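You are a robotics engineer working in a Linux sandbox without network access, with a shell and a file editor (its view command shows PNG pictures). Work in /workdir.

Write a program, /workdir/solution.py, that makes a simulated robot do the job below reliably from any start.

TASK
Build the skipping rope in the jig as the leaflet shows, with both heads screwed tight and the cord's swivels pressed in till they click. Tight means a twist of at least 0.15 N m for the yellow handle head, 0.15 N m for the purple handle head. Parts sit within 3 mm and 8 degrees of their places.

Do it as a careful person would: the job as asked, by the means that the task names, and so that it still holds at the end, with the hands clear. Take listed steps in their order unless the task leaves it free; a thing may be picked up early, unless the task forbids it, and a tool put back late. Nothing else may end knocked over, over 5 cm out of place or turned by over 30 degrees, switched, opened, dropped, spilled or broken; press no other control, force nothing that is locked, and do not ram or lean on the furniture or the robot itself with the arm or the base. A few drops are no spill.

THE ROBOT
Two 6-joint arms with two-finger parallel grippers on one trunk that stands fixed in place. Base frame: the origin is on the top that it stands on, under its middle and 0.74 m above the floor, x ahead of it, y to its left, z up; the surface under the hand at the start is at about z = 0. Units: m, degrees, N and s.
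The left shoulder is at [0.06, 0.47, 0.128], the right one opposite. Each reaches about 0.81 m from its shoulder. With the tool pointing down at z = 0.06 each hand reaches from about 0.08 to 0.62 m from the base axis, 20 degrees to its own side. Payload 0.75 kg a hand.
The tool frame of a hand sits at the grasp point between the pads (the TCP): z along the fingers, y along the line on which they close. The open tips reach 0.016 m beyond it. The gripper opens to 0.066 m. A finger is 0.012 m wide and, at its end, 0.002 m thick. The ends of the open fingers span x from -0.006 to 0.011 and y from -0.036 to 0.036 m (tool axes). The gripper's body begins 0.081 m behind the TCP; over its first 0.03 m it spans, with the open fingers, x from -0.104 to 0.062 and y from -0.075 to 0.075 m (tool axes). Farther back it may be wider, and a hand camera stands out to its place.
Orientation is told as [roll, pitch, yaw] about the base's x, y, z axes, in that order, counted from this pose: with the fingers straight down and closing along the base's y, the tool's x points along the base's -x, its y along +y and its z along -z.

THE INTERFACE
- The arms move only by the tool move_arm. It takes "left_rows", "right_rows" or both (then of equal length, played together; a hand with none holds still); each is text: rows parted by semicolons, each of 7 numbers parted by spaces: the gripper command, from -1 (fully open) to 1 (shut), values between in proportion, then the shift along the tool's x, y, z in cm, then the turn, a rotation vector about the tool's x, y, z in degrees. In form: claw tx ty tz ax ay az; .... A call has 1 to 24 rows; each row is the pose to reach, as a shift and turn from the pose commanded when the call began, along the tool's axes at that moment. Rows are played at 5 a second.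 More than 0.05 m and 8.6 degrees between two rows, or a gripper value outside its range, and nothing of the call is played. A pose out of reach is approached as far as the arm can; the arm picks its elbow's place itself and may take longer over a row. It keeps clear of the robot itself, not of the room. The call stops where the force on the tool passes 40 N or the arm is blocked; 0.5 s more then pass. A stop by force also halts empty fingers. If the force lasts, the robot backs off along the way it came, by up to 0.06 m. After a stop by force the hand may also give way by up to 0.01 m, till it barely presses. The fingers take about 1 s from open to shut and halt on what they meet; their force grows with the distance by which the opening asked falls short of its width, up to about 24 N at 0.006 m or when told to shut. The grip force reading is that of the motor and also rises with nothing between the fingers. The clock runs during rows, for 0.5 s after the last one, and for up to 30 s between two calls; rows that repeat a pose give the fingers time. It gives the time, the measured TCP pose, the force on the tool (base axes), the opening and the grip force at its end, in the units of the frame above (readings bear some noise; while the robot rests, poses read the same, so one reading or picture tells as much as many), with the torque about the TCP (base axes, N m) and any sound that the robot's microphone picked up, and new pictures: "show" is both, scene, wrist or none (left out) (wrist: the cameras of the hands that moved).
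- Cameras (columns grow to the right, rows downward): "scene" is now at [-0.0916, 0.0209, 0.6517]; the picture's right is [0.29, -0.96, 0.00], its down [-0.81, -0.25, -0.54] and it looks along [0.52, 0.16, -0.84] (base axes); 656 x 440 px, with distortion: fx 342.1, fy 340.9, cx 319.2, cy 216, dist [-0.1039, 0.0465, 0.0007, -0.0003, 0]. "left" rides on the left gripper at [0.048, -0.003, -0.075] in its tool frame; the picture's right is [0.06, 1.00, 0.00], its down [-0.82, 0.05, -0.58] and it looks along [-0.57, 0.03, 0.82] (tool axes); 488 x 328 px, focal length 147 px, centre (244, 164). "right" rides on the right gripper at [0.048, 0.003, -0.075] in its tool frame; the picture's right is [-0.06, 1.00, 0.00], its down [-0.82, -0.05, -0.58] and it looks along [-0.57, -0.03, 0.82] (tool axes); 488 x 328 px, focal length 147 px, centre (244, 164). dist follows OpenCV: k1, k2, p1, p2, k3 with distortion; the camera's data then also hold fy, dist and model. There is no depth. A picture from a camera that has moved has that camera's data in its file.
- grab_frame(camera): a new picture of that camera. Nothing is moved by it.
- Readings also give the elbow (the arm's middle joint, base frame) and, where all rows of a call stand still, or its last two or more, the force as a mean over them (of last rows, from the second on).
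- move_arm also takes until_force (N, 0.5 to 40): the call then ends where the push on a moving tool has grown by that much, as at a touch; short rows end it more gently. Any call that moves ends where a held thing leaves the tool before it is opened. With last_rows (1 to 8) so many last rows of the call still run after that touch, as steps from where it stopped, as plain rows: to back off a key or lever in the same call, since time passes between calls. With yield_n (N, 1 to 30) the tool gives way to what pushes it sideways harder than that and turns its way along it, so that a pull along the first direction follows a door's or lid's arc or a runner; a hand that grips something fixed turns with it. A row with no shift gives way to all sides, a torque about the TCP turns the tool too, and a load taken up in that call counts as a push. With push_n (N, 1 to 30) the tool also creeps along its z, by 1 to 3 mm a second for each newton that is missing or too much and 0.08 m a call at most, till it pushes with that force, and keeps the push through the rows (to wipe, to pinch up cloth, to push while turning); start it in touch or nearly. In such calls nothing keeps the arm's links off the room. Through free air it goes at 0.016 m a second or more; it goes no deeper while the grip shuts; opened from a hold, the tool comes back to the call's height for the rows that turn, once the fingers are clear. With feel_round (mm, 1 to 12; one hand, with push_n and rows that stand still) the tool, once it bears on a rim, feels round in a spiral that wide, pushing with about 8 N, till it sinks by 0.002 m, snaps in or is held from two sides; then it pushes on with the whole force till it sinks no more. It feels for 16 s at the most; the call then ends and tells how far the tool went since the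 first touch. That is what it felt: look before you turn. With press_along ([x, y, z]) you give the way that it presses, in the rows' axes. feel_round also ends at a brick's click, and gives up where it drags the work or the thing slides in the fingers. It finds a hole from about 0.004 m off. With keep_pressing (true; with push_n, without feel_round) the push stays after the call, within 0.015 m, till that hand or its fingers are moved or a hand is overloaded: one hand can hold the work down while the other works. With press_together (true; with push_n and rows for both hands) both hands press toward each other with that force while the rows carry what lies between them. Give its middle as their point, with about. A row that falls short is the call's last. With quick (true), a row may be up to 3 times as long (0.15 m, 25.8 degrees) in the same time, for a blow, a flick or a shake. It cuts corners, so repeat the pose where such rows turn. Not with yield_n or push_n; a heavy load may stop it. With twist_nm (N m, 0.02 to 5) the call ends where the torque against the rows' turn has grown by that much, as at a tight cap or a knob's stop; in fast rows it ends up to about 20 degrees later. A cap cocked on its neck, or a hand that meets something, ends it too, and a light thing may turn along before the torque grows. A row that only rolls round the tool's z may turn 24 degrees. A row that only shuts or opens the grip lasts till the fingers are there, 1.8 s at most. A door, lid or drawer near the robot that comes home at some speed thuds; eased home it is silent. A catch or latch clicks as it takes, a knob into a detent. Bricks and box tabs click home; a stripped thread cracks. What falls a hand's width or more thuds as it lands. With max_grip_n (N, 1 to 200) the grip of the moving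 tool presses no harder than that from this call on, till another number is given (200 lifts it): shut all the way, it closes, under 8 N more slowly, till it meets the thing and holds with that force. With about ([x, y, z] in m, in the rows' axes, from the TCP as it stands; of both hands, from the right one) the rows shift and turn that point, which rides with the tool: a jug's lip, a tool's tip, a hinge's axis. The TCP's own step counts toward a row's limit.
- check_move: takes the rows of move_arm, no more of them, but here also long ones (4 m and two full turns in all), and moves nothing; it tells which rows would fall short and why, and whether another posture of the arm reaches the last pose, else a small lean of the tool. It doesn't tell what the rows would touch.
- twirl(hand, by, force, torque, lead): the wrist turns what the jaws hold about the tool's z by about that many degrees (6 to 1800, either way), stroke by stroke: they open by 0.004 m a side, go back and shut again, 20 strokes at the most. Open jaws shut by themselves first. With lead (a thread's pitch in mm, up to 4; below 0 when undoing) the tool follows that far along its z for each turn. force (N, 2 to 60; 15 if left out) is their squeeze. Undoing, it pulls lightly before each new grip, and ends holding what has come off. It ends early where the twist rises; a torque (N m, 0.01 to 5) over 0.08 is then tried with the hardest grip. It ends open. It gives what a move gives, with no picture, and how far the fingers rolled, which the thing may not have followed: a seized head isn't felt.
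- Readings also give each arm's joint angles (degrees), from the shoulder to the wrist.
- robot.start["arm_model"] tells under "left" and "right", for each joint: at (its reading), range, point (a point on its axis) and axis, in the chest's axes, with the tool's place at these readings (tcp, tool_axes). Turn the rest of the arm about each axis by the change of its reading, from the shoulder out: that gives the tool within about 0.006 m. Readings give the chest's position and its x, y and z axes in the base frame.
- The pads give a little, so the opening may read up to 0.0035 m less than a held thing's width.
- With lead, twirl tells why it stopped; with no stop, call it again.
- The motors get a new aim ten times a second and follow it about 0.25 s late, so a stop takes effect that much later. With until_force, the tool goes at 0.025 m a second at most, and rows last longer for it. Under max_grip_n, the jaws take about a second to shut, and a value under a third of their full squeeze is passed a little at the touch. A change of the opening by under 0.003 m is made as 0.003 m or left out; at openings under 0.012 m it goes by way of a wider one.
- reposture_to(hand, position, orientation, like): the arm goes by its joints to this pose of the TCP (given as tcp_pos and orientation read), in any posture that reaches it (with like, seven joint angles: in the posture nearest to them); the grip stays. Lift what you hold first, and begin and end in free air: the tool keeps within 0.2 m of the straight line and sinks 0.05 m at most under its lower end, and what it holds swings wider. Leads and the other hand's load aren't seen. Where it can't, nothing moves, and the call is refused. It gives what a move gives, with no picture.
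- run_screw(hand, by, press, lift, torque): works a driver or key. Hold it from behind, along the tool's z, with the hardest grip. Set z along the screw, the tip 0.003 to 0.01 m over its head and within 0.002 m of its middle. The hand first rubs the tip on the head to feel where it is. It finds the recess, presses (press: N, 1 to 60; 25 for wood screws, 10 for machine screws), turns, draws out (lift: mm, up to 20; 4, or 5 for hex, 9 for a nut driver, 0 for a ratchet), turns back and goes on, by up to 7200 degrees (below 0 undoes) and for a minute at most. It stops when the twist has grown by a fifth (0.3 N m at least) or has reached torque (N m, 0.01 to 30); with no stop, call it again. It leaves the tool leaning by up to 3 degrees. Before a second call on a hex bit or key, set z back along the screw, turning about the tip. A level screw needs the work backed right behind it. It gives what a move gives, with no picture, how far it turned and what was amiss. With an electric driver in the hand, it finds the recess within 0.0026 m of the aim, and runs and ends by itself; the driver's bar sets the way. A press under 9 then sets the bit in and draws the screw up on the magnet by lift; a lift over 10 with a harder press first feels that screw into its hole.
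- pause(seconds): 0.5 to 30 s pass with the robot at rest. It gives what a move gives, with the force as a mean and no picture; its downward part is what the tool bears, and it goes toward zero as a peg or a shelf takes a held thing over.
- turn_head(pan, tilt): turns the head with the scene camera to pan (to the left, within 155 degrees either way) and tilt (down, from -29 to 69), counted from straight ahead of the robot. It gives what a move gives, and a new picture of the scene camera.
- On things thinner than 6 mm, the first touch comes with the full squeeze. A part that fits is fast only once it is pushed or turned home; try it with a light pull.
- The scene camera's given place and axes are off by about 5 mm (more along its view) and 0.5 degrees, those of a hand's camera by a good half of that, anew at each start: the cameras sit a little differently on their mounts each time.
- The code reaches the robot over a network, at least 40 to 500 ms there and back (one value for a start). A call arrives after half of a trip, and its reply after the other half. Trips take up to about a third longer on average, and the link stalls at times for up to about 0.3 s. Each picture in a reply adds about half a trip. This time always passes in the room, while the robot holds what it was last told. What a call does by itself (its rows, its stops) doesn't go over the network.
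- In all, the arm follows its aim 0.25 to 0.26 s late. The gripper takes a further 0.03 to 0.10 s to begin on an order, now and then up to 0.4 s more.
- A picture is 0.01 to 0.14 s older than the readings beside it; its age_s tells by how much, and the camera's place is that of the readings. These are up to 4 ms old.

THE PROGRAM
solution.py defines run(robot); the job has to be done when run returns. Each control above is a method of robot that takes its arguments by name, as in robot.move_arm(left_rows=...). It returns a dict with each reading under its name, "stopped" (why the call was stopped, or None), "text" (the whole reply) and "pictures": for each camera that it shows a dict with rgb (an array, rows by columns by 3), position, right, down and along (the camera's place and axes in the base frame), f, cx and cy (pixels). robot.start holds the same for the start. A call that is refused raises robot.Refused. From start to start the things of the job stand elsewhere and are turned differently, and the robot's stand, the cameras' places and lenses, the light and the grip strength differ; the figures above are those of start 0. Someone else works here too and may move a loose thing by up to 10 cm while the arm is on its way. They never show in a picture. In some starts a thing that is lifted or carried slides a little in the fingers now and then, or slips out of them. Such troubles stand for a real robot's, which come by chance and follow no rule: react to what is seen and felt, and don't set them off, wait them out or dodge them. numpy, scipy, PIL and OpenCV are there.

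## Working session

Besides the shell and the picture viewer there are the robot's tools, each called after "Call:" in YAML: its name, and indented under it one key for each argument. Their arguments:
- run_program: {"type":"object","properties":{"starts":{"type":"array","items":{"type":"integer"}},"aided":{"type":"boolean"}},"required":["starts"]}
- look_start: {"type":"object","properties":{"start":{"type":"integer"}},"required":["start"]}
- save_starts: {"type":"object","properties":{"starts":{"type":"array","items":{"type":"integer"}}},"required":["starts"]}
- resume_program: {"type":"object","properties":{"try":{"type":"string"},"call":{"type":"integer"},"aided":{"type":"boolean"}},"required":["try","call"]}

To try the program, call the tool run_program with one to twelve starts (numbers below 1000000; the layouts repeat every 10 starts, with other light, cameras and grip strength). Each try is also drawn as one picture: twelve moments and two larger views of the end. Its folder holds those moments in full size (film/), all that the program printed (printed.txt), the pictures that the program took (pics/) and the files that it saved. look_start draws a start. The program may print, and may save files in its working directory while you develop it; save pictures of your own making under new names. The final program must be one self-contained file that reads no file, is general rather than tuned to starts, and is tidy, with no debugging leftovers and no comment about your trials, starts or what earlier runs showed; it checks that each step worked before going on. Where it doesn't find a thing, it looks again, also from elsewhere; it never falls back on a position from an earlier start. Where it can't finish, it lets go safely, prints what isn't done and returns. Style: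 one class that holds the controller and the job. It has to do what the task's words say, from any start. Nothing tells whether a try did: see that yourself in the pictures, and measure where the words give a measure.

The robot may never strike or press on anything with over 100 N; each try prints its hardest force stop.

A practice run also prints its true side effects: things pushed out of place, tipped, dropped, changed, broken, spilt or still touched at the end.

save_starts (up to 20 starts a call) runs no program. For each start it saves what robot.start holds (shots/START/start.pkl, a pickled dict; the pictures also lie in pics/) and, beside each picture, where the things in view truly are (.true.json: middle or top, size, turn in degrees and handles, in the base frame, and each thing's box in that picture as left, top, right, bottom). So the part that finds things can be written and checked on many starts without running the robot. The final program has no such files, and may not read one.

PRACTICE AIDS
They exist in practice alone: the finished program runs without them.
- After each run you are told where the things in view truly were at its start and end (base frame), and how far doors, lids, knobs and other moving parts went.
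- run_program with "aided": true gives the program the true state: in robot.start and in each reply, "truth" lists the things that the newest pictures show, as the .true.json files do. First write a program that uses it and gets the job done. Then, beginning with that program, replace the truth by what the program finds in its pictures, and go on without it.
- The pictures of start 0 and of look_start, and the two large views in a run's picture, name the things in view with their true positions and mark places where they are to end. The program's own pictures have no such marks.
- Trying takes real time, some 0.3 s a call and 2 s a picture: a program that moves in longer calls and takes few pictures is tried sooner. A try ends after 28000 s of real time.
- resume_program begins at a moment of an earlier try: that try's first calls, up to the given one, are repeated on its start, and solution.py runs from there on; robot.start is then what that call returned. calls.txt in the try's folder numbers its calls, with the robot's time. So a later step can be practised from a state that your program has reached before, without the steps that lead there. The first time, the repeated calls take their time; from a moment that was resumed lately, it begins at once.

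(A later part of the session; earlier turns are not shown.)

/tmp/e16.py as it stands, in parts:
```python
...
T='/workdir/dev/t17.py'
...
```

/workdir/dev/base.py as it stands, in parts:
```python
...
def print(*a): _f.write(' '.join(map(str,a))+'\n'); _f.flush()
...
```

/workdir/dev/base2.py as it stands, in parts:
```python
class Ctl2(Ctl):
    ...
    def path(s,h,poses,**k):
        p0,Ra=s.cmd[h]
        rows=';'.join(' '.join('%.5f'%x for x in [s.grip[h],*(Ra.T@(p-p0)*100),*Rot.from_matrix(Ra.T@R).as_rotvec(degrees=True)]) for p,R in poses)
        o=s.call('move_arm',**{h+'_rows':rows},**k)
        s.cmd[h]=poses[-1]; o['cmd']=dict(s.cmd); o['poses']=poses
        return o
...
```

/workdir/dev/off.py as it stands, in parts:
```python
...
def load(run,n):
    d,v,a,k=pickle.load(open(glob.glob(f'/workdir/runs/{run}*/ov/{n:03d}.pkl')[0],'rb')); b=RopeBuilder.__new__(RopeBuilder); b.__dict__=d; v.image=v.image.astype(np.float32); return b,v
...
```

Call:
run_program:
  starts: [120,121,122,123,124,125,126,127,128,129,130,139]

```text
start 120: the program ran to its end; ended at 1534 s after 1055 calls; force stops 0; side effects: none; picture: runs/031_start120/film.png
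truly, at the start (base frame, m): yellow handle core middle [0.171, -0.078, 0.072], turned -57.0 degrees; purple handle core middle [0.138, -0.027, 0.072], turned -57.0 degrees; purple foam ring middle [0.187, 0.432, 0.009], turned -127.0 degrees; yellow foam ring middle [0.25, 0.513, 0.009], turned -87.0 degrees; purple foam ring middle [0.321, 0.307, 0.009], turned -94.0 degrees; yellow foam ring middle [0.387, 0.358, 0.009], turned -58.0 degrees; yellow foam ring middle [0.245, 0.424, 0.009], turned -69.0 degrees; purple foam ring middle [0.26, 0.293, 0.009], turned -85.0 degrees; yellow foam ring middle [0.323, 0.525, 0.009], turned -107.0 degrees; purple foam ring middle [0.5, 0.174, 0.009], turned -66.0 degrees; yellow foam ring middle [0.376, 0.503, 0.009], turned -112.0 degrees; purple foam ring middle [0.373, 0.421, 0.009], turned -108.0 degrees; skip counter middle [0.462, 0.349, 0.017], turned -67.0 degrees; yellow handle head middle [0.459, 0.294, 0.019], turned -94.0 degrees; yellow swivel middle [0.204, -0.128, 0.026], turned -57.0 degrees; purple handle head middle [0.455, 0.469, 0.019], turned -88.0 degrees
truly, at the end (base frame, m): purple foam ring middle [0.338, 0.092, 0.125], turned -168.0 degrees; yellow foam ring middle [0.337, 0.189, 0.091], turned -149.0 degrees; purple foam ring middle [0.338, 0.188, 0.04], turned -123.0 degrees; yellow foam ring middle [0.338, 0.093, 0.04], turned -75.0 degrees; yellow foam ring middle [0.337, 0.189, 0.057], turned -111.0 degrees; purple foam ring middle [0.337, 0.189, 0.074], turned -100.0 degrees; yellow foam ring middle [0.339, 0.092, 0.108], turned -173.0 degrees; purple foam ring middle [0.338, 0.093, 0.057], turned -89.0 degrees; yellow foam ring middle [0.338, 0.092, 0.074], turned -179.0 degrees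; purple foam ring middle [0.338, 0.092, 0.091], turned -154.0 degrees; skip counter middle [0.338, 0.189, 0.117], turned -93.0 degrees; yellow handle head middle [0.338, 0.188, 0.153], turned 142.0 degrees; yellow swivel middle [0.338, 0.188, 0.178], turned -86.0 degrees; purple handle head middle [0.338, 0.092, 0.153], turned 139.0 degrees; purple swivel middle [0.338, 0.092, 0.178], turned -90.0 degrees; blue score bar middle [0.253, -0.405, 0.013], turned -90.0 degrees
The skipping rope is built.

start 121: the program ran to its end; ended at 1269 s after 941 calls; force stops 0; side effects: none; picture: runs/031_start121/film.png
truly, at the start (base frame, m): yellow handle core middle [0.194, -0.056, 0.072], turned -129.0 degrees; purple handle core middle [0.231, -0.009, 0.072], turned -129.0 degrees; purple foam ring middle [0.219, 0.41, 0.009], turned -97.0 degrees; yellow foam ring middle [0.252, 0.494, 0.009], turned -121.0 degrees; purple foam ring middle [0.388, 0.205, 0.009], turned -127.0 degrees; yellow foam ring middle [0.287, 0.3, 0.009], turned -88.0 degrees; yellow foam ring middle [0.459, 0.387, 0.009], turned -57.0 degrees; purple foam ring middle [0.181, 0.328, 0.009], turned -78.0 degrees; yellow foam ring middle [0.346, 0.566, 0.009], turned -81.0 degrees; purple foam ring middle [0.29, 0.248, 0.009], turned -69.0 degrees; yellow foam ring middle [0.37, 0.407, 0.009], turned -128.0 degrees; purple foam ring middle [0.357, 0.345, 0.009], turned -99.0 degrees; skip counter middle [0.458, 0.307, 0.017], turned -121.0 degrees; yellow handle head middle [0.501, 0.249, 0.019], turned -73.0 degrees; yellow swivel middle [0.156, -0.103, 0.026], turned -129.0 degrees; purple handle head middle [0.431, 0.516, 0.019], turned -93.0 degrees
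truly, at the end (base frame, m): purple foam ring middle [0.338, 0.092, 0.125], turned -136.0 degrees; yellow foam ring middle [0.338, 0.188, 0.091], turned 166.0 degrees; purple foam ring middle [0.339, 0.188, 0.04], turned -179.0 degrees; yellow foam ring middle [0.338, 0.092, 0.04], turned -102.0 degrees; yellow foam ring middle [0.337, 0.092, 0.074], turned 38.0 degrees; purple foam ring middle [0.338, 0.092, 0.091], turned -91.0 degrees; yellow foam ring middle [0.338, 0.092, 0.108], turned -162.0 degrees; purple foam ring middle [0.337, 0.092, 0.057], turned -39.0 degrees; yellow foam ring middle [0.338, 0.188, 0.057], turned -168.0 degrees; purple foam ring middle [0.338, 0.188, 0.074], turned -128.0 degrees; skip counter middle [0.338, 0.188, 0.117], turned -89.0 degrees; yellow handle head middle [0.338, 0.188, 0.153], turned 104.0 degrees; yellow swivel middle [0.338, 0.188, 0.178], turned -90.0 degrees; purple handle head middle [0.338, 0.092, 0.153], turned -157.0 degrees; purple swivel middle [0.338, 0.092, 0.178], turned -92.0 degrees; blue score bar middle [0.253, -0.405, 0.013], turned -90.0 degrees
The skipping rope is built.

start 122: the program ran to its end; ended at 1450 s after 1078 calls; force stops 0; side effects: none; picture: runs/031_start122/film.png
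truly, at the start (base frame, m): yellow handle core middle [0.182, -0.1, 0.072], turned -114.0 degrees; purple handle core middle [0.207, -0.045, 0.072], turned -114.0 degrees; purple foam ring middle [0.2, 0.507, 0.009], turned -68.0 degrees; yellow foam ring middle [0.259, 0.549, 0.009], turned -108.0 degrees; purple foam ring middle [0.196, 0.234, 0.009], turned -69.0 degrees; yellow foam ring middle [0.457, 0.242, 0.009], turned -104.0 degrees; yellow foam ring middle [0.269, 0.299, 0.009], turned -94.0 degrees; purple foam ring middle [0.214, 0.341, 0.009], turned -66.0 degrees; yellow foam ring middle [0.446, 0.571, 0.009], turned -67.0 degrees; purple foam ring middle [0.412, 0.308, 0.009], turned -101.0 degrees; yellow foam ring middle [0.369, 0.362, 0.009], turned -58.0 degrees; purple foam ring middle [0.36, 0.307, 0.009], turned -94.0 degrees; skip counter middle [0.424, 0.361, 0.017], turned -91.0 degrees; yellow handle head middle [0.379, 0.239, 0.019], turned -66.0 degrees; yellow swivel middle [0.158, -0.155, 0.026], turned -114.0 degrees; purple handle head middle [0.437, 0.493, 0.019], turned -99.0 degrees
truly, at the end (base frame, m): purple foam ring middle [0.337, 0.092, 0.125], turned -131.0 degrees; yellow foam ring middle [0.337, 0.092, 0.108], turned 172.0 degrees; purple foam ring middle [0.337, 0.091, 0.057], turned -65.0 degrees; yellow foam ring middle [0.338, 0.092, 0.074], turned -142.0 degrees; yellow foam ring middle [0.338, 0.187, 0.057], turned -89.0 degrees; purple foam ring middle [0.337, 0.092, 0.091], turned -87.0 degrees; yellow foam ring middle [0.337, 0.092, 0.04], turned 74.0 degrees; purple foam ring middle [0.338, 0.188, 0.074], turned -75.0 degrees; yellow foam ring middle [0.338, 0.188, 0.091], turned -90.0 degrees;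 purple foam ring middle [0.338, 0.188, 0.04], turned -109.0 degrees; skip counter middle [0.338, 0.188, 0.117], turned -91.0 degrees; yellow handle head middle [0.338, 0.188, 0.153], turned -48.0 degrees; yellow swivel middle [0.338, 0.188, 0.178], turned -91.0 degrees; purple handle head middle [0.338, 0.092, 0.153], turned 117.0 degrees; purple swivel middle [0.338, 0.092, 0.178], turned -83.0 degrees; blue score bar middle [0.253, -0.405, 0.013], turned -90.0 degrees
The skipping rope is built.

start 123: the program ran to its end; ended at 1397 s after 1062 calls; force stops 0; side effects: none; picture: runs/031_start123/film.png
truly, at the start (base frame, m): yellow handle core middle [0.289, -0.131, 0.072], turned -94.0 degrees; purple handle core middle [0.294, -0.071, 0.072], turned -94.0 degrees; purple foam ring middle [0.283, 0.486, 0.009], turned -87.0 degrees; yellow foam ring middle [0.361, 0.574, 0.009], turned -87.0 degrees; purple foam ring middle [0.234, 0.233, 0.009], turned -109.0 degrees; yellow foam ring middle [0.276, 0.305, 0.009], turned -66.0 degrees; yellow foam ring middle [0.356, 0.361, 0.009], turned -98.0 degrees; purple foam ring middle [0.238, 0.376, 0.009], turned -76.0 degrees; yellow foam ring middle [0.19, 0.574, 0.009], turned -84.0 degrees; purple foam ring middle [0.339, 0.294, 0.009], turned -101.0 degrees; yellow foam ring middle [0.384, 0.466, 0.009], turned -56.0 degrees; purple foam ring middle [0.326, 0.428, 0.009], turned -57.0 degrees; skip counter middle [0.446, 0.398, 0.017], turned -61.0 degrees; yellow handle head middle [0.455, 0.221, 0.019], turned -115.0 degrees; yellow swivel middle [0.285, -0.191, 0.026], turned -94.0 degrees; purple handle head middle [0.451, 0.506, 0.019], turned -64.0 degrees
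truly, at the end (base frame, m): purple foam ring middle [0.339, 0.092, 0.125], turned -149.0 degrees; yellow foam ring middle [0.337, 0.188, 0.091], turned -156.0 degrees; purple foam ring middle [0.338, 0.091, 0.057], turned -113.0 degrees; yellow foam ring middle [0.337, 0.092, 0.04], turned -100.0 degrees; yellow foam ring middle [0.338, 0.188, 0.057], turned -119.0 degrees; purple foam ring middle [0.338, 0.188, 0.074], turned -94.0 degrees; yellow foam ring middle [0.338, 0.091, 0.108], turned -175.0 degrees; purple foam ring middle [0.338, 0.188, 0.04], turned -120.0 degrees; yellow foam ring middle [0.338, 0.092, 0.074], turned -113.0 degrees; purple foam ring middle [0.338, 0.091, 0.091], turned -105.0 degrees; skip counter middle [0.338, 0.188, 0.117], turned -91.0 degrees; yellow handle head middle [0.338, 0.188, 0.153], turned 8.0 degrees; yellow swivel middle [0.338, 0.188, 0.178], turned -90.0 degrees; purple handle head middle [0.338, 0.092, 0.153], turned 140.0 degrees; purple swivel middle [0.338, 0.092, 0.178], turned -90.0 degrees; blue score bar middle [0.253, -0.405, 0.013], turned -90.0 degrees
The skipping rope is built.

start 124: the program ran to its end; ended at 1381 s after 1076 calls; force stops 0; side effects: none; picture: runs/031_start124/film.png
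truly, at the start (base frame, m): yellow handle core middle [0.317, -0.108, 0.072], turned -78.0 degrees; purple handle core middle [0.305, -0.049, 0.072], turned -78.0 degrees; purple foam ring middle [0.313, 0.483, 0.009], turned -117.0 degrees; yellow foam ring middle [0.242, 0.524, 0.009], turned -69.0 degrees; purple foam ring middle [0.282, 0.194, 0.009], turned -127.0 degrees; yellow foam ring middle [0.422, 0.245, 0.009], turned -95.0 degrees; yellow foam ring middle [0.353, 0.39, 0.009], turned -111.0 degrees; purple foam ring middle [0.29, 0.286, 0.009], turned -111.0 degrees; yellow foam ring middle [0.386, 0.558, 0.009], turned -63.0 degrees; purple foam ring middle [0.363, 0.311, 0.009], turned -73.0 degrees; yellow foam ring middle [0.471, 0.496, 0.009], turned -114.0 degrees; purple foam ring middle [0.233, 0.323, 0.009], turned -115.0 degrees; skip counter middle [0.468, 0.436, 0.017], turned -99.0 degrees; yellow handle head middle [0.531, 0.184, 0.019], turned -57.0 degrees; yellow swivel middle [0.329, -0.167, 0.026], turned -78.0 degrees; purple handle head middle [0.443, 0.337, 0.019], turned -62.0 degrees
truly, at the end (base frame, m): purple foam ring middle [0.338, 0.092, 0.125], turned 173.0 degrees; yellow foam ring middle [0.337, 0.189, 0.091], turned -148.0 degrees; purple foam ring middle [0.337, 0.188, 0.04], turned -3.0 degrees; yellow foam ring middle [0.338, 0.092, 0.04], turned -119.0 degrees; yellow foam ring middle [0.337, 0.189, 0.057], turned -161.0 degrees; purple foam ring middle [0.337, 0.092, 0.057], turned -137.0 degrees; yellow foam ring middle [0.337, 0.092, 0.108], turned -140.0 degrees; purple foam ring middle [0.337, 0.188, 0.074], turned -96.0 degrees; yellow foam ring middle [0.338, 0.092, 0.074], turned 50.0 degrees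; purple foam ring middle [0.337, 0.092, 0.091], turned -132.0 degrees; skip counter middle [0.337, 0.188, 0.117], turned -91.0 degrees; yellow handle head middle [0.338, 0.188, 0.153], turned 68.0 degrees; yellow swivel middle [0.338, 0.188, 0.178], turned -88.0 degrees; purple handle head middle [0.338, 0.092, 0.153], turned -39.0 degrees; purple swivel middle [0.338, 0.092, 0.178], turned -93.0 degrees; blue score bar middle [0.253, -0.405, 0.013], turned -90.0 degrees
The skipping rope is built.

start 125: the program ran to its end; ended at 1507 s after 1076 calls; force stops 0; side effects: none; picture: runs/031_start125/film.png
truly, at the start (base frame, m): yellow handle core middle [0.273, -0.12, 0.072], turned -66.0 degrees; purple handle core middle [0.248, -0.066, 0.072], turned -66.0 degrees; purple foam ring middle [0.248, 0.513, 0.009], turned -100.0 degrees; yellow foam ring middle [0.467, 0.515, 0.009], turned -97.0 degrees; purple foam ring middle [0.209, 0.217, 0.009], turned -92.0 degrees; yellow foam ring middle [0.265, 0.31, 0.009], turned -123.0 degrees; yellow foam ring middle [0.373, 0.369, 0.009], turned -116.0 degrees; purple foam ring middle [0.252, 0.4, 0.009], turned -64.0 degrees; yellow foam ring middle [0.335, 0.57, 0.009], turned -87.0 degrees; purple foam ring middle [0.295, 0.254, 0.009], turned -95.0 degrees; yellow foam ring middle [0.34, 0.498, 0.009], turned -106.0 degrees; purple foam ring middle [0.185, 0.429, 0.009], turned -108.0 degrees; skip counter middle [0.455, 0.39, 0.017], turned -93.0 degrees; yellow handle head middle [0.415, 0.222, 0.019], turned -78.0 degrees; yellow swivel middle [0.297, -0.175, 0.026], turned -66.0 degrees; purple handle head middle [0.44, 0.45, 0.019], turned -128.0 degrees
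truly, at the end (base frame, m): yellow handle core middle [0.338, 0.188, 0.076], turned 0.0 degrees; purple handle core middle [0.168, 0.277, 0.014], turned 108.0 degrees; purple foam ring middle [0.248, 0.513, 0.009], turned -100.0 degrees; yellow foam ring middle [0.339, 0.188, 0.091], turned 63.0 degrees; purple foam ring middle [0.183, 0.283, 0.014], turned 109.0 degrees; yellow foam ring middle [0.199, 0.289, 0.014], turned 109.0 degrees; yellow foam ring middle [0.338, 0.188, 0.057], turned -145.0 degrees; purple foam ring middle [0.338, 0.188, 0.074], turned -88.0 degrees; yellow foam ring middle [0.129, 0.263, 0.014], turned 110.0 degrees; purple foam ring middle [0.339, 0.188, 0.04], turned -37.0 degrees; yellow foam ring middle [0.161, 0.274, 0.014], turned 110.0 degrees; purple foam ring middle [0.145, 0.269, 0.014], turned 110.0 degrees; skip counter middle [0.338, 0.187, 0.117], turned -86.0 degrees; yellow swivel middle [0.296, -0.172, 0.026], turned -66.0 degrees; purple handle head middle [0.44, 0.45, 0.019], turned -128.0 degrees; purple swivel middle [0.318, -0.223, 0.026], turned -67.0 degrees
Stopped, as the left hand stopped: out of reach. Not fitted: yellow head, purple head, yellow swivel, purple swivel, purple ring, yellow ring.
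The left hand could not be parked: the left hand stopped: out of reach

start 126: the program ran to its end; ended at 1342 s after 1029 calls; force stops 0; side effects: none; picture: runs/031_start126/film.png
truly, at the start (base frame, m): yellow handle core middle [0.316, -0.128, 0.072], turned -100.0 degrees; purple handle core middle [0.326, -0.069, 0.072], turned -100.0 degrees; purple foam ring middle [0.178, 0.423, 0.009], turned -66.0 degrees; yellow foam ring middle [0.439, 0.536, 0.009], turned -88.0 degrees; purple foam ring middle [0.389, 0.197, 0.009], turned -86.0 degrees; yellow foam ring middle [0.383, 0.367, 0.009], turned -101.0 degrees; yellow foam ring middle [0.436, 0.398, 0.009], turned -115.0 degrees; purple foam ring middle [0.274, 0.322, 0.009], turned -79.0 degrees; yellow foam ring middle [0.271, 0.478, 0.009], turned -59.0 degrees; purple foam ring middle [0.285, 0.241, 0.009], turned -87.0 degrees; yellow foam ring middle [0.38, 0.477, 0.009], turned -99.0 degrees; purple foam ring middle [0.319, 0.409, 0.009], turned -94.0 degrees; skip counter middle [0.446, 0.311, 0.017], turned -88.0 degrees; yellow handle head middle [0.539, 0.199, 0.019], turned -101.0 degrees; yellow swivel middle [0.306, -0.187, 0.026], turned -100.0 degrees; purple handle head middle [0.455, 0.463, 0.019], turned -106.0 degrees
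truly, at the end (base frame, m): purple foam ring middle [0.338, 0.092, 0.125], turned -118.0 degrees; yellow foam ring middle [0.338, 0.092, 0.108], turned 121.0 degrees; purple foam ring middle [0.338, 0.189, 0.04], turned -136.0 degrees; yellow foam ring middle [0.338, 0.092, 0.04], turned -124.0 degrees; yellow foam ring middle [0.338, 0.188, 0.057], turned 148.0 degrees; purple foam ring middle [0.338, 0.188, 0.074], turned -91.0 degrees; yellow foam ring middle [0.338, 0.188, 0.091], turned -109.0 degrees; purple foam ring middle [0.338, 0.092, 0.057], turned -128.0 degrees; yellow foam ring middle [0.338, 0.092, 0.074], turned -159.0 degrees; purple foam ring middle [0.338, 0.092, 0.091], turned -138.0 degrees; skip counter middle [0.339, 0.188, 0.117], turned -89.0 degrees; yellow handle head middle [0.338, 0.188, 0.153], turned 42.0 degrees; yellow swivel middle [0.338, 0.188, 0.178], turned -90.0 degrees; purple handle head middle [0.338, 0.092, 0.153], turned 81.0 degrees; purple swivel middle [0.338, 0.092, 0.178], turned -90.0 degrees; blue score bar middle [0.253, -0.405, 0.013], turned -90.0 degrees
The skipping rope is built.

start 127: the program ran to its end; ended at 1221 s after 895 calls; force stops 0; side effects: none; picture: runs/031_start127/film.png
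truly, at the start (base frame, m): yellow handle core middle [0.168, -0.106, 0.072], turned -96.0 degrees; purple handle core middle [0.174, -0.046, 0.072], turned -96.0 degrees; purple foam ring middle [0.437, 0.519, 0.009], turned -119.0 degrees; yellow foam ring middle [0.383, 0.569, 0.009], turned -107.0 degrees; purple foam ring middle [0.201, 0.267, 0.009], turned -83.0 degrees; yellow foam ring middle [0.265, 0.253, 0.009], turned -64.0 degrees; yellow foam ring middle [0.271, 0.309, 0.009], turned -87.0 degrees; purple foam ring middle [0.181, 0.316, 0.009], turned -93.0 degrees; yellow foam ring middle [0.243, 0.587, 0.009], turned -94.0 degrees; purple foam ring middle [0.331, 0.285, 0.009], turned -87.0 degrees; yellow foam ring middle [0.25, 0.374, 0.009], turned -116.0 degrees; purple foam ring middle [0.186, 0.396, 0.009], turned -69.0 degrees; skip counter middle [0.426, 0.367, 0.017], turned -115.0 degrees; yellow handle head middle [0.434, 0.262, 0.019], turned -114.0 degrees; yellow swivel middle [0.161, -0.165, 0.026], turned -96.0 degrees; purple handle head middle [0.47, 0.465, 0.019], turned -85.0 degrees
truly, at the end (base frame, m): purple foam ring middle [0.339, 0.091, 0.125], turned 96.0 degrees; yellow foam ring middle [0.338, 0.188, 0.091], turned -169.0 degrees; purple foam ring middle [0.338, 0.092, 0.057], turned -91.0 degrees; yellow foam ring middle [0.338, 0.092, 0.04], turned -54.0 degrees; yellow foam ring middle [0.337, 0.188, 0.057], turned -92.0 degrees; purple foam ring middle [0.338, 0.188, 0.074], turned -91.0 degrees; yellow foam ring middle [0.338, 0.092, 0.108], turned 179.0 degrees; purple foam ring middle [0.338, 0.188, 0.04], turned -106.0 degrees; yellow foam ring middle [0.338, 0.091, 0.074], turned -140.0 degrees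; purple foam ring middle [0.338, 0.092, 0.091], turned -92.0 degrees; skip counter middle [0.338, 0.188, 0.117], turned -91.0 degrees; yellow handle head middle [0.338, 0.188, 0.153], turned 15.0 degrees; yellow swivel middle [0.338, 0.188, 0.178], turned -90.0 degrees; purple handle head middle [0.338, 0.092, 0.153], turned 100.0 degrees; purple swivel middle [0.338, 0.092, 0.178], turned -85.0 degrees; blue score bar middle [0.253, -0.405, 0.013], turned -90.0 degrees
The skipping rope is built.

start 128: the program ran to its end; ended at 1503 s after 1149 calls; force stops 0; side effects: none; picture: runs/031_start128/film.png
truly, at the start (base frame, m): yellow handle core middle [0.292, -0.102, 0.072], turned -92.0 degrees; purple handle core middle [0.294, -0.042, 0.072], turned -92.0 degrees; purple foam ring middle [0.195, 0.508, 0.009], turned -107.0 degrees; yellow foam ring middle [0.266, 0.476, 0.009], turned -101.0 degrees; purple foam ring middle [0.179, 0.195, 0.009], turned -50.0 degrees; yellow foam ring middle [0.217, 0.251, 0.009], turned -61.0 degrees; yellow foam ring middle [0.226, 0.305, 0.009], turned -107.0 degrees; purple foam ring middle [0.334, 0.406, 0.009], turned -89.0 degrees; yellow foam ring middle [0.291, 0.603, 0.009], turned -103.0 degrees; purple foam ring middle [0.352, 0.209, 0.009], turned -82.0 degrees; yellow foam ring middle [0.319, 0.533, 0.009], turned -82.0 degrees; purple foam ring middle [0.375, 0.349, 0.009], turned -68.0 degrees; skip counter middle [0.428, 0.362, 0.017], turned -85.0 degrees; yellow handle head middle [0.425, 0.303, 0.019], turned -85.0 degrees; yellow swivel middle [0.29, -0.162, 0.026], turned -92.0 degrees; purple handle head middle [0.388, 0.475, 0.019], turned -81.0 degrees
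truly, at the end (base frame, m): purple foam ring middle [0.289, 0.091, 0.125], turned -174.0 degrees; yellow foam ring middle [0.288, 0.091, 0.074], turned -169.0 degrees; purple foam ring middle [0.288, 0.092, 0.057], turned -56.0 degrees; yellow foam ring middle [0.288, 0.092, 0.04], turned -61.0 degrees; yellow foam ring middle [0.288, 0.188, 0.057], turned -129.0 degrees; purple foam ring middle [0.288, 0.091, 0.091], turned -136.0 degrees; yellow foam ring middle [0.289, 0.091, 0.108], turned 164.0 degrees; purple foam ring middle [0.288, 0.189, 0.04], turned -128.0 degrees; yellow foam ring middle [0.288, 0.188, 0.091], turned -153.0 degrees; purple foam ring middle [0.288, 0.188, 0.074], turned -177.0 degrees; skip counter middle [0.288, 0.189, 0.117], turned -94.0 degrees; yellow handle head middle [0.288, 0.188, 0.153], turned 158.0 degrees; yellow swivel middle [0.288, 0.188, 0.178], turned -91.0 degrees; purple handle head middle [0.288, 0.092, 0.153], turned -144.0 degrees; purple swivel middle [0.288, 0.092, 0.178], turned -90.0 degrees; red score bar middle [0.328, -0.405, 0.013], turned -90.0 degrees
The skipping rope is built.

start 129: the program ran to its end; ended at 1247 s after 935 calls; force stops 0; side effects: none; picture: runs/031_start129/film.png
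truly, at the start (base frame, m): yellow handle core middle [0.184, -0.09, 0.072], turned -114.0 degrees; purple handle core middle [0.208, -0.035, 0.072], turned -114.0 degrees; purple foam ring middle [0.436, 0.377, 0.009], turned -127.0 degrees; yellow foam ring middle [0.26, 0.478, 0.009], turned -100.0 degrees; purple foam ring middle [0.449, 0.213, 0.009], turned -88.0 degrees; yellow foam ring middle [0.257, 0.286, 0.009], turned -96.0 degrees; yellow foam ring middle [0.305, 0.305, 0.009], turned -90.0 degrees; purple foam ring middle [0.225, 0.364, 0.009], turned -85.0 degrees; yellow foam ring middle [0.382, 0.577, 0.009], turned -64.0 degrees; purple foam ring middle [0.379, 0.341, 0.009], turned -101.0 degrees; yellow foam ring middle [0.389, 0.502, 0.009], turned -85.0 degrees; purple foam ring middle [0.337, 0.438, 0.009], turned -113.0 degrees; skip counter middle [0.454, 0.437, 0.017], turned -95.0 degrees; yellow handle head middle [0.437, 0.287, 0.019], turned -105.0 degrees; yellow swivel middle [0.16, -0.145, 0.026], turned -114.0 degrees; purple handle head middle [0.445, 0.497, 0.019], turned -104.0 degrees
truly, at the end (base frame, m): purple foam ring middle [0.337, 0.092, 0.091], turned -114.0 degrees; yellow foam ring middle [0.337, 0.092, 0.074], turned -165.0 degrees; purple foam ring middle [0.338, 0.188, 0.04], turned -117.0 degrees; yellow foam ring middle [0.337, 0.092, 0.04], turned -119.0 degrees; yellow foam ring middle [0.339, 0.188, 0.057], turned -109.0 degrees; purple foam ring middle [0.338, 0.188, 0.074], turned -105.0 degrees; yellow foam ring middle [0.338, 0.092, 0.108], turned -139.0 degrees; purple foam ring middle [0.337, 0.092, 0.057], turned -135.0 degrees; yellow foam ring middle [0.339, 0.188, 0.091], turned -159.0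 degrees; purple foam ring middle [0.338, 0.092, 0.125], turned -168.0 degrees; skip counter middle [0.339, 0.188, 0.117], turned -88.0 degrees; yellow handle head middle [0.338, 0.188, 0.153], turned 45.0 degrees; yellow swivel middle [0.338, 0.188, 0.178], turned -93.0 degrees; purple handle head middle [0.338, 0.091, 0.153], turned 139.0 degrees; purple swivel middle [0.338, 0.091, 0.178], turned -85.0 degrees; blue score bar middle [0.253, -0.405, 0.013], turned -90.0 degrees
The skipping rope is built.

start 130: the program ran to its end; ended at 1881 s after 1197 calls; force stops 0; side effects: none; picture: runs/031_start130/film.png
truly, at the start (base frame, m): yellow handle core middle [0.171, -0.078, 0.072], turned -57.0 degrees; purple handle core middle [0.138, -0.027, 0.072], turned -57.0 degrees; purple foam ring middle [0.187, 0.432, 0.009], turned -127.0 degrees; yellow foam ring middle [0.25, 0.513, 0.009], turned -87.0 degrees; purple foam ring middle [0.321, 0.307, 0.009], turned -94.0 degrees; yellow foam ring middle [0.387, 0.358, 0.009], turned -58.0 degrees; yellow foam ring middle [0.245, 0.424, 0.009], turned -69.0 degrees; purple foam ring middle [0.26, 0.293, 0.009], turned -85.0 degrees; yellow foam ring middle [0.323, 0.525, 0.009], turned -107.0 degrees; purple foam ring middle [0.5, 0.174, 0.009], turned -66.0 degrees; yellow foam ring middle [0.376, 0.503, 0.009], turned -112.0 degrees; purple foam ring middle [0.373, 0.421, 0.009], turned -108.0 degrees; skip counter middle [0.462, 0.349, 0.017], turned -67.0 degrees; yellow handle head middle [0.459, 0.294, 0.019], turned -94.0 degrees; yellow swivel middle [0.204, -0.128, 0.026], turned -57.0 degrees; purple handle head middle [0.455, 0.469, 0.019], turned -88.0 degrees
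truly, at the end (base frame, m): purple foam ring middle [0.338, 0.092, 0.125], turned -165.0 degrees; yellow foam ring middle [0.339, 0.188, 0.091], turned -146.0 degrees; purple foam ring middle [0.338, 0.188, 0.04], turned -111.0 degrees; yellow foam ring middle [0.338, 0.092, 0.04], turned -91.0 degrees; yellow foam ring middle [0.338, 0.188, 0.057], turned -105.0 degrees; purple foam ring middle [0.338, 0.189, 0.074], turned -102.0 degrees; yellow foam ring middle [0.337, 0.092, 0.108], turned -171.0 degrees; purple foam ring middle [0.338, 0.092, 0.057], turned -91.0 degrees; yellow foam ring middle [0.337, 0.092, 0.074], turned -176.0 degrees; purple foam ring middle [0.338, 0.092, 0.091], turned -155.0 degrees; skip counter middle [0.338, 0.188, 0.117], turned -88.0 degrees; yellow handle head middle [0.338, 0.188, 0.153], turned 155.0 degrees; yellow swivel middle [0.338, 0.188, 0.178], turned -88.0 degrees; purple handle head middle [0.338, 0.092, 0.153], turned -178.0 degrees; purple swivel middle [0.338, 0.092, 0.178], turned -97.0 degrees; blue score bar middle [0.253, -0.405, 0.013], turned -90.0 degrees
The skipping rope is built.

start 139: the program ran to its end; ended at 1364 s after 1049 calls; force stops 0; side effects: none; picture: runs/031_start139/film.png
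truly, at the start (base frame, m): yellow handle core middle [0.184, -0.09, 0.072], turned -114.0 degrees; purple handle core middle [0.208, -0.035, 0.072], turned -114.0 degrees; purple foam ring middle [0.435, 0.377, 0.009], turned -127.0 degrees; yellow foam ring middle [0.26, 0.478, 0.009], turned -100.0 degrees; purple foam ring middle [0.449, 0.213, 0.009], turned -88.0 degrees; yellow foam ring middle [0.257, 0.286, 0.009], turned -96.0 degrees; yellow foam ring middle [0.305, 0.305, 0.009], turned -90.0 degrees; purple foam ring middle [0.225, 0.364, 0.009], turned -85.0 degrees; yellow foam ring middle [0.381, 0.577, 0.009], turned -64.0 degrees; purple foam ring middle [0.379, 0.341, 0.009], turned -101.0 degrees; yellow foam ring middle [0.389, 0.502, 0.009], turned -85.0 degrees; purple foam ring middle [0.337, 0.439, 0.009], turned -113.0 degrees; skip counter middle [0.454, 0.437, 0.017], turned -95.0 degrees; yellow handle head middle [0.437, 0.287, 0.019], turned -105.0 degrees; yellow swivel middle [0.16, -0.145, 0.026], turned -114.0 degrees; purple handle head middle [0.445, 0.497, 0.019], turned -104.0 degrees
truly, at the end (base frame, m): purple foam ring middle [0.337, 0.092, 0.091], turned -102.0 degrees; yellow foam ring middle [0.338, 0.092, 0.074], turned -163.0 degrees; purple foam ring middle [0.338, 0.188, 0.04], turned -102.0 degrees; yellow foam ring middle [0.338, 0.092, 0.04], turned -117.0 degrees; yellow foam ring middle [0.338, 0.188, 0.057], turned -111.0 degrees; purple foam ring middle [0.337, 0.188, 0.074], turned -102.0 degrees; yellow foam ring middle [0.337, 0.092, 0.108], turned -144.0 degrees; purple foam ring middle [0.337, 0.091, 0.057], turned -131.0 degrees; yellow foam ring middle [0.337, 0.188, 0.091], turned -149.0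 degrees; purple foam ring middle [0.337, 0.092, 0.125], turned -172.0 degrees; skip counter middle [0.338, 0.188, 0.117], turned -88.0 degrees; yellow handle head middle [0.338, 0.188, 0.153], turned 47.0 degrees; yellow swivel middle [0.338, 0.188, 0.178], turned -90.0 degrees; purple handle head middle [0.338, 0.092, 0.153], turned 115.0 degrees; purple swivel middle [0.338, 0.092, 0.178], turned -85.0 degrees; blue score bar middle [0.253, -0.405, 0.013], turned -90.0 degrees
The skipping rope is built.
```

```bash
cd /workdir; for d in runs/031_*; do echo "$(basename $d): $(grep pause $d/calls.txt | awk '{printf "%s ",$1}')"; done; cat dev/around.py; grep -vE 'move_arm$|grab_frame$|check_move$' runs/031_start125/calls.txt | head -30; ls runs/031_start125/pics | grep png | sort -n | tr '\n' ' ' | sed 's/.png//g; s/_left/l/g; s/_right/r/g; s/_scene/s/g'
```

```text
031_start120: 300 
031_start121: 
031_start122: 
031_start123: 
031_start124: 
031_start125: 978 1053 
031_start126: 
031_start127: 
031_start128: 
031_start129: 
031_start130: 
031_start139: 
import sys,glob,json,cv2,numpy as np,os
rows=[]
for spec in sys.argv[1:]:
    run,call=spec.split(':'); call=int(call)
    C=[l.split() for l in open(f'runs/{run}/calls.txt')]
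    grabs=[(int(c[0]),c[1]) for c in C if c[3] in('grab_frame','turn_head')]
    P=sorted([p for p in glob.glob(f'runs/{run}/pics/*.png') if not os.path.basename(p).startswith('000')],key=lambda p:int(os.path.basename(p).split('_')[0]))
    if not rows: print(len(grabs),len(P),json.load(open(P[5][:-3]+'json')))
    t=float([c for c in C if int(c[0])==call][0][1])
    T=[json.load(open(p[:-3]+'json')).get('time_s',json.load(open(p[:-3]+'json')).get('clock')) for p in P]
    i=next(i for i,x in enumerate(T) if x>t) if T[0] is not None else next(i for i,g in enumerate(grabs) if g[0]>call)
    ims=[]
    for p in P[i-2:i+2]:
        im=cv2.resize(cv2.imread(p),(366,246),interpolation=cv2.INTER_AREA); cv2.putText(im,run[-2:]+' '+os.path.basename(p),(4,16),0,.5,(0,0,255),1); ims.append(im)
    rows.append(np.hstack(ims))
cv2.imwrite('v/a.jpg',np.vstack(rows))
5 9.5 s turn_head
978 1341.0 s pause
1053 1472.3 s pause
000l 000r 000s 006s 007s 008s 009l 011l 014l 017l 021l 023l 026l 028r 031r 040l 052l 058l 059s 078l 079s 088l 089s 091l 092s 095l 096s 117l 118s 133l 134s 138l 139s 144l 145s 148l 149s 171l 177l 188l 195l 196s 205l 206s 224l 231l 240l 247l 248r 250l 262l 267l 271l 286l 292l 300l 304l 305r 308l 322l 340l 347l 353l 357l 358r 360l 363l 368l 383l 390l 396l 400l 401r 403l 405l 409l 411l 420l 427l 434l 438l 439r 442l 454l 460l 466l 472l 473r 479l 482l 500l 507l 518l 524l 525r 528l 531l 543l 565l 585l 589l 590r 594l 599l 615l 621l 628l 633l 634r 637l 641l 644l 647l 661l 667l 668l 675l 682l 687l 688r 693l 695l 708l 709r 710s 720l 721r 722s 729l 730r 731s 743l 744r 745s 750l 751r 752s 755l 757s 760l 762l 768l 774l 781l 788l 794l 796l 807l 813l 822l 824l 833l 839l 845l 863l 871l 873l 882l 888l 895l 905l 907l 916l 922l 929l 936l 938l 947l 952l 957l 964l 966l 977l 983l 989l 998l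 1000l 1009l 1016l 1022l 1030l 1033l 1042l 1047l 1054l 1068l 1070l 1079l 1085l 1091l 1100l 1103l 1111l 1121l 
```

View /workdir/runs/031_start125/film.png

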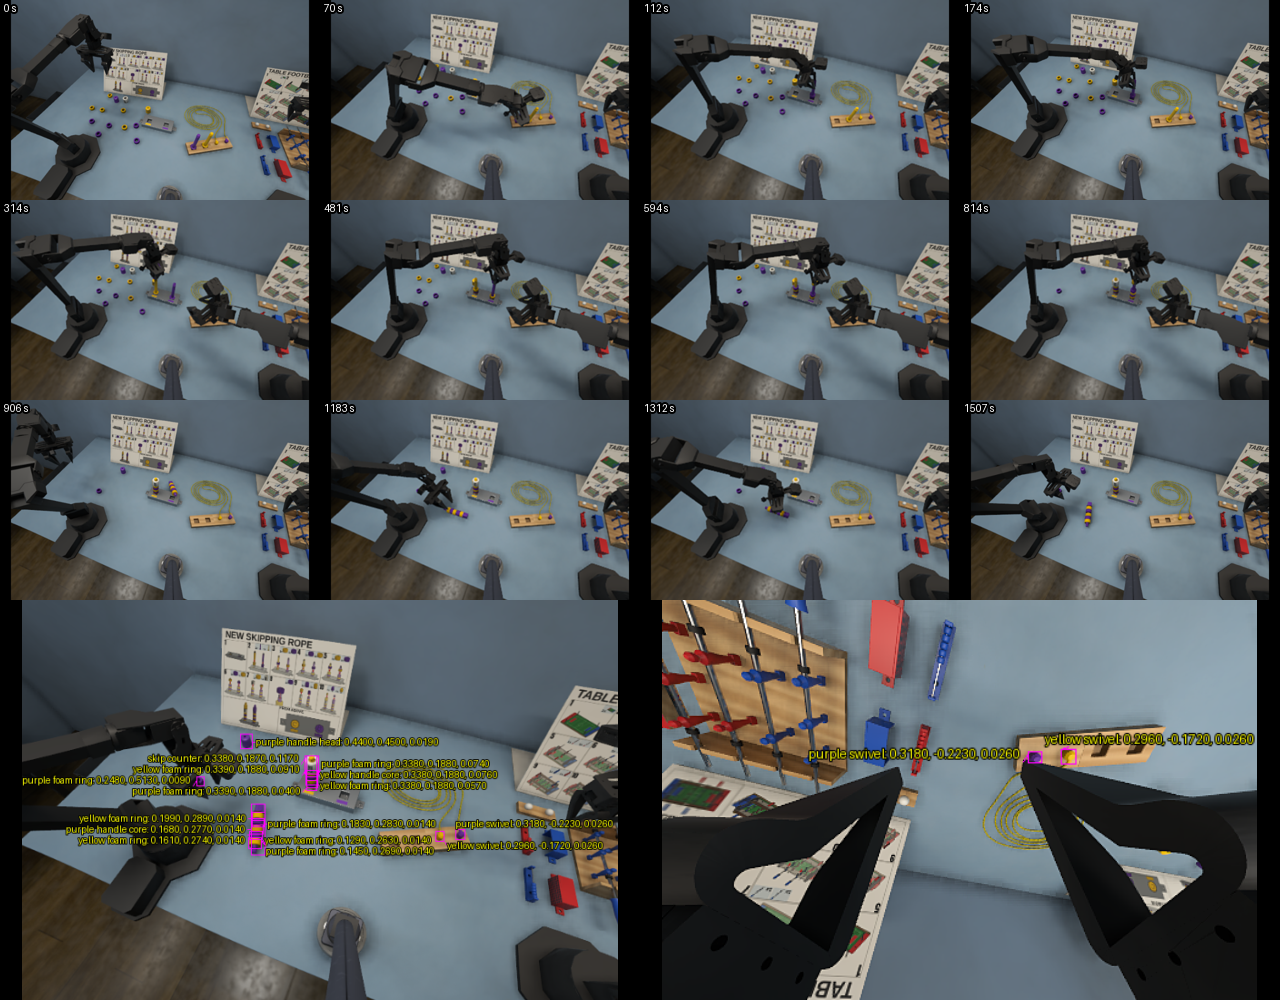

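```bash
cd /workdir; cat > dev/sheet.py <<'E'
import sys,glob,cv2,numpy as np,os
run=sys.argv[1]; T=[]
for n in sys.argv[2:]:
    p=glob.glob(f'runs/{run}/pics/{int(n):03d}_*.png')[0]; im=cv2.imread(p)
    if 'scene' in p: im=im[120:284,200:444]
    im=cv2.resize(im,(488,328),interpolation=cv2.INTER_CUBIC); cv2.putText(im,os.path.basename(p),(4,16),0,.5,(0,0,255),1); T.append(im)
while len(T)%3: T.append(0*T[0])
cv2.imwrite('v/a.jpg',np.vstack([np.hstack(T[i:i+3]) for i in range(0,len(T),3)]))
E
python3 dev/sheet.py 031_start125 682 687 688 693 695 708 709 710 720 721 729 730; awk '$1>=600 && $1<=720 {printf "%s:%s%s ", $1,$2,substr($4,1,1)}' runs/031_start125/calls.txt
```

```text
600:755.7m 601:756.9m 602:757.0g 603:758.5m 604:759.8m 605:761.0m 606:762.3m 607:763.5m 608:764.8m 609:766.0m 610:767.3m 611:768.6m 612:769.8m 613:772.2m 614:773.3m 615:773.4g 616:775.5m 617:778.8m 618:780.3m 619:781.5m 620:782.8m 621:782.9g 622:783.3g 623:784.5c 624:784.7c 625:785.7m 626:787.4m 627:790.7m 628:793.9m 629:794.1g 630:795.0c 631:795.2c 632:797.2m 633:798.5m 634:799.7m 635:801.4m 636:801.5g 637:803.5m 638:807.5m 639:811.2m 640:812.3m 641:812.4g 642:812.8g 643:814.4m 644:815.6m 645:816.8m 646:817.0g 647:818.5m 648:818.6g 649:820.1m 650:821.4m 651:822.6m 652:823.9m 653:825.1m 654:826.4m 655:827.7m 656:828.9m 657:830.1m 658:831.4m 659:834.4m 660:835.4m 661:835.5g 662:835.9g 663:836.3g 664:838.4m 665:842.3m 666:846.0m 667:851.0m 668:852.1m 669:856.3m 670:860.1m 671:861.8m 672:862.8m 673:863.0g 674:863.3g 675:863.7g 676:865.6m 677:866.8m 678:868.1m 679:869.3m 680:871.0m 681:872.0m 682:872.1g 683:872.5g 684:872.9g 685:875.0m 686:876.2m 687:877.5m 688:878.7m 689:880.1m 690:881.3m 691:882.5m 692:883.8m 693:885.0m 694:886.7m 695:887.7m 696:887.9g 697:888.2g 698:888.6g 699:890.5m 700:891.9m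 701:893.5m 702:895.0m 703:895.2g 704:895.6g 705:896.0g 706:900.4m 707:904.2m 708:904.4g 709:905.8m 710:905.9g 711:907.3m 712:911.6m 713:911.7g 714:914.4m 715:914.6g 716:916.0c 717:916.1c 718:917.1m 719:921.4m 720:922.6m 
```

View /workdir/v/a.jpg

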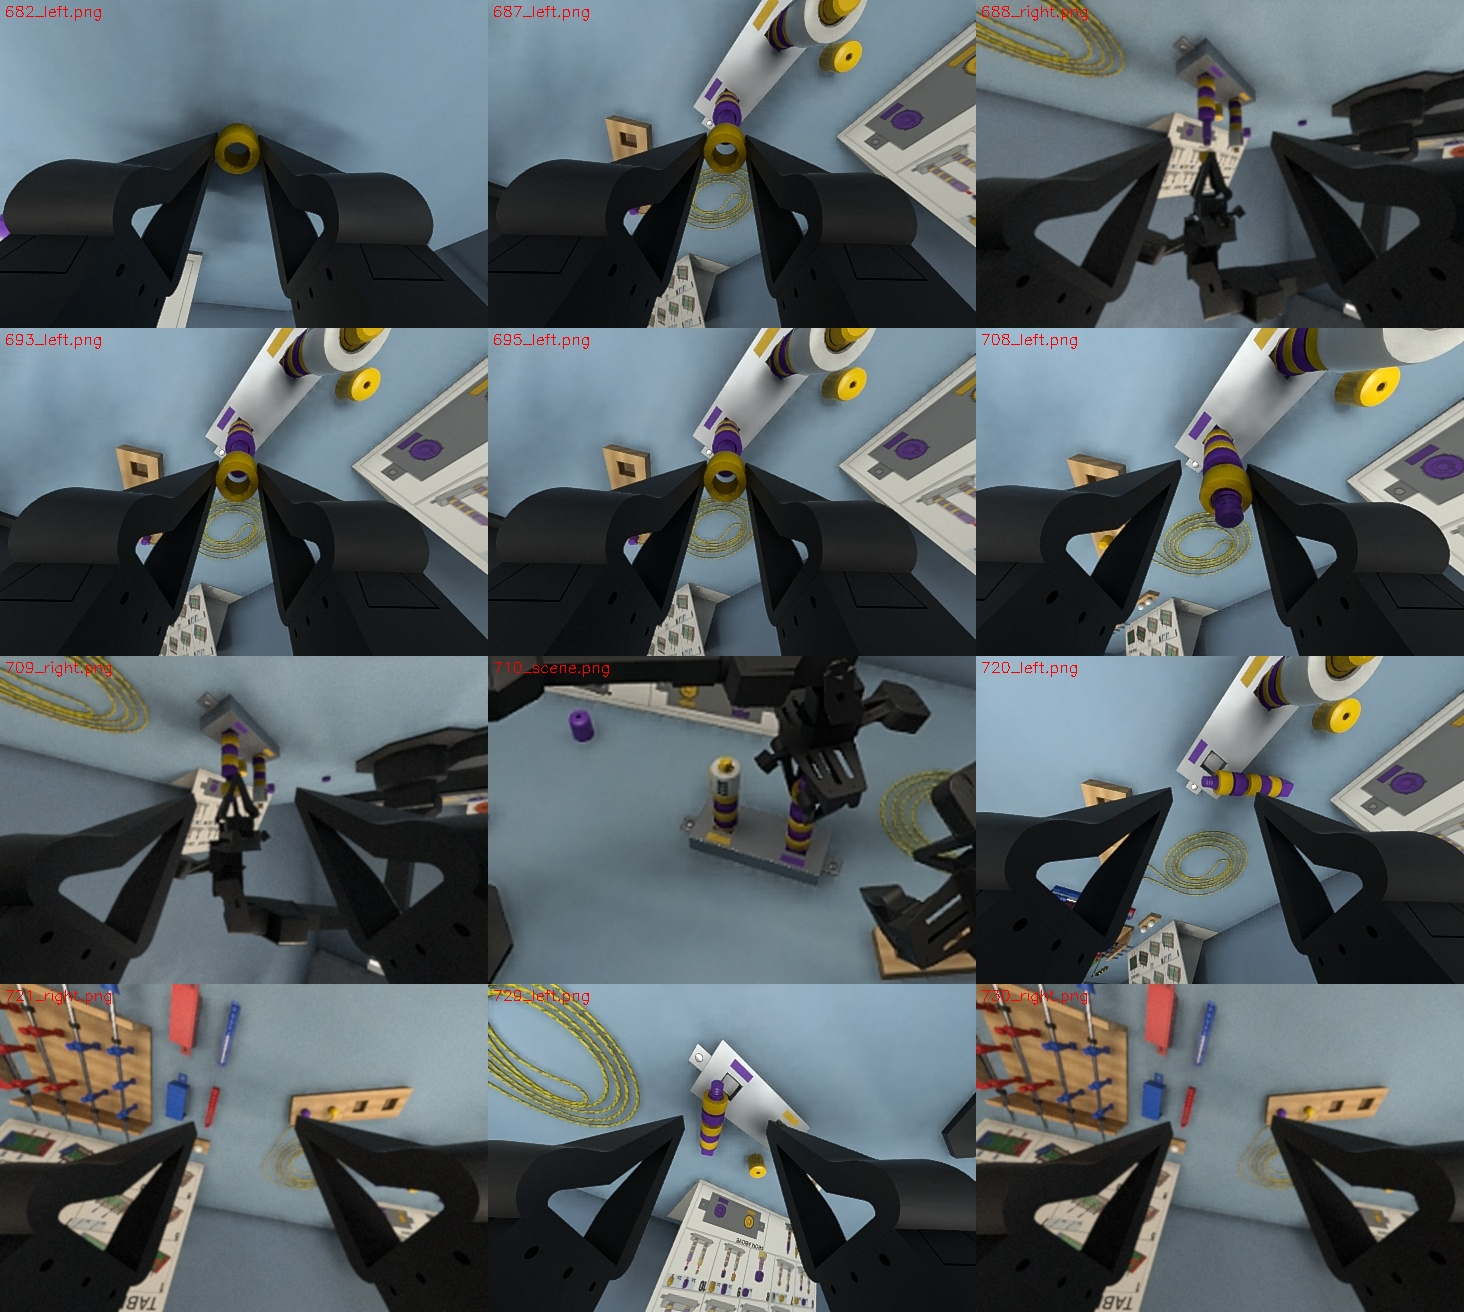

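```bash
cd /workdir; python3 - <<'E'
import cv2,numpy as np,json
P='runs/031_start125/pics/'
def z(n,x,y,r): 
    im=cv2.imread(P+n+'.png')[y-r:y+r,x-r:x+r]; im=cv2.resize(im,(480,480),interpolation=cv2.INTER_CUBIC); im=(255*(im/255.)**.7).astype(np.uint8); cv2.putText(im,n,(4,16),0,.5,(0,0,255),1); return im
T=[z('695_left',237,130,70),z('708_left',237,150,70),z('709_right',232,110,50),z('710_scene',355,195,40),z('599_left',237,150,70),z('722_scene',355,195,40)]
cv2.imwrite('v/a.jpg',np.vstack([np.hstack(T[:3]),np.hstack(T[3:])]))
for n in ('693_left','695_left','708_left','720_left','594_left','599_left'): print(n,json.load(open(P+n+'.json')))
E
```

```text
693_left {'position': [0.3075, 0.1319, 0.2425], 'right': [0.7541, 0.6568, -0.0063], 'down': [0.5423, -0.6172, 0.57], 'along': [0.3705, -0.4333, -0.8217], 'f': 146.9, 'cx': 244.0, 'cy': 164.0, 'age_s': 0.023}
695_left {'position': [0.308, 0.1321, 0.2436], 'right': [0.7544, 0.6564, -0.0018], 'down': [0.5396, -0.6186, 0.5711], 'along': [0.3738, -0.4318, -0.8208], 'f': 146.9, 'cx': 244.0, 'cy': 164.0, 'age_s': 0.046}
708_left {'position': [0.3051, 0.1313, 0.1965], 'right': [0.7474, 0.6643, -0.0083], 'down': [0.548, -0.6095, 0.573], 'along': [0.3755, -0.4329, -0.8195], 'f': 146.9, 'cx': 244.0, 'cy': 164.0, 'age_s': 0.019}
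720_left {'position': [0.3081, 0.1328, 0.2276], 'right': [0.7555, 0.6551, 0.009], 'down': [0.5399, -0.6305, 0.5575], 'along': [0.3709, -0.4164, -0.8301], 'f': 146.9, 'cx': 244.0, 'cy': 164.0, 'age_s': 0.042}
594_left {'position': [0.3201, 0.1192, 0.2544], 'right': [0.7544, 0.6563, -0.0103], 'down': [0.6111, -0.6967, 0.3757], 'along': [0.2394, -0.2898, -0.9266], 'f': 146.9, 'cx': 244.0, 'cy': 164.0, 'age_s': 0.04}
599_left {'position': [0.32, 0.119, 0.255], 'right': [0.7538, 0.6569, -0.0124], 'down': [0.6116, -0.6947, 0.3784], 'along': [0.24, -0.2929, -0.9256], 'f': 146.9, 'cx': 244.0, 'cy': 164.0, 'age_s': 0.032}
```

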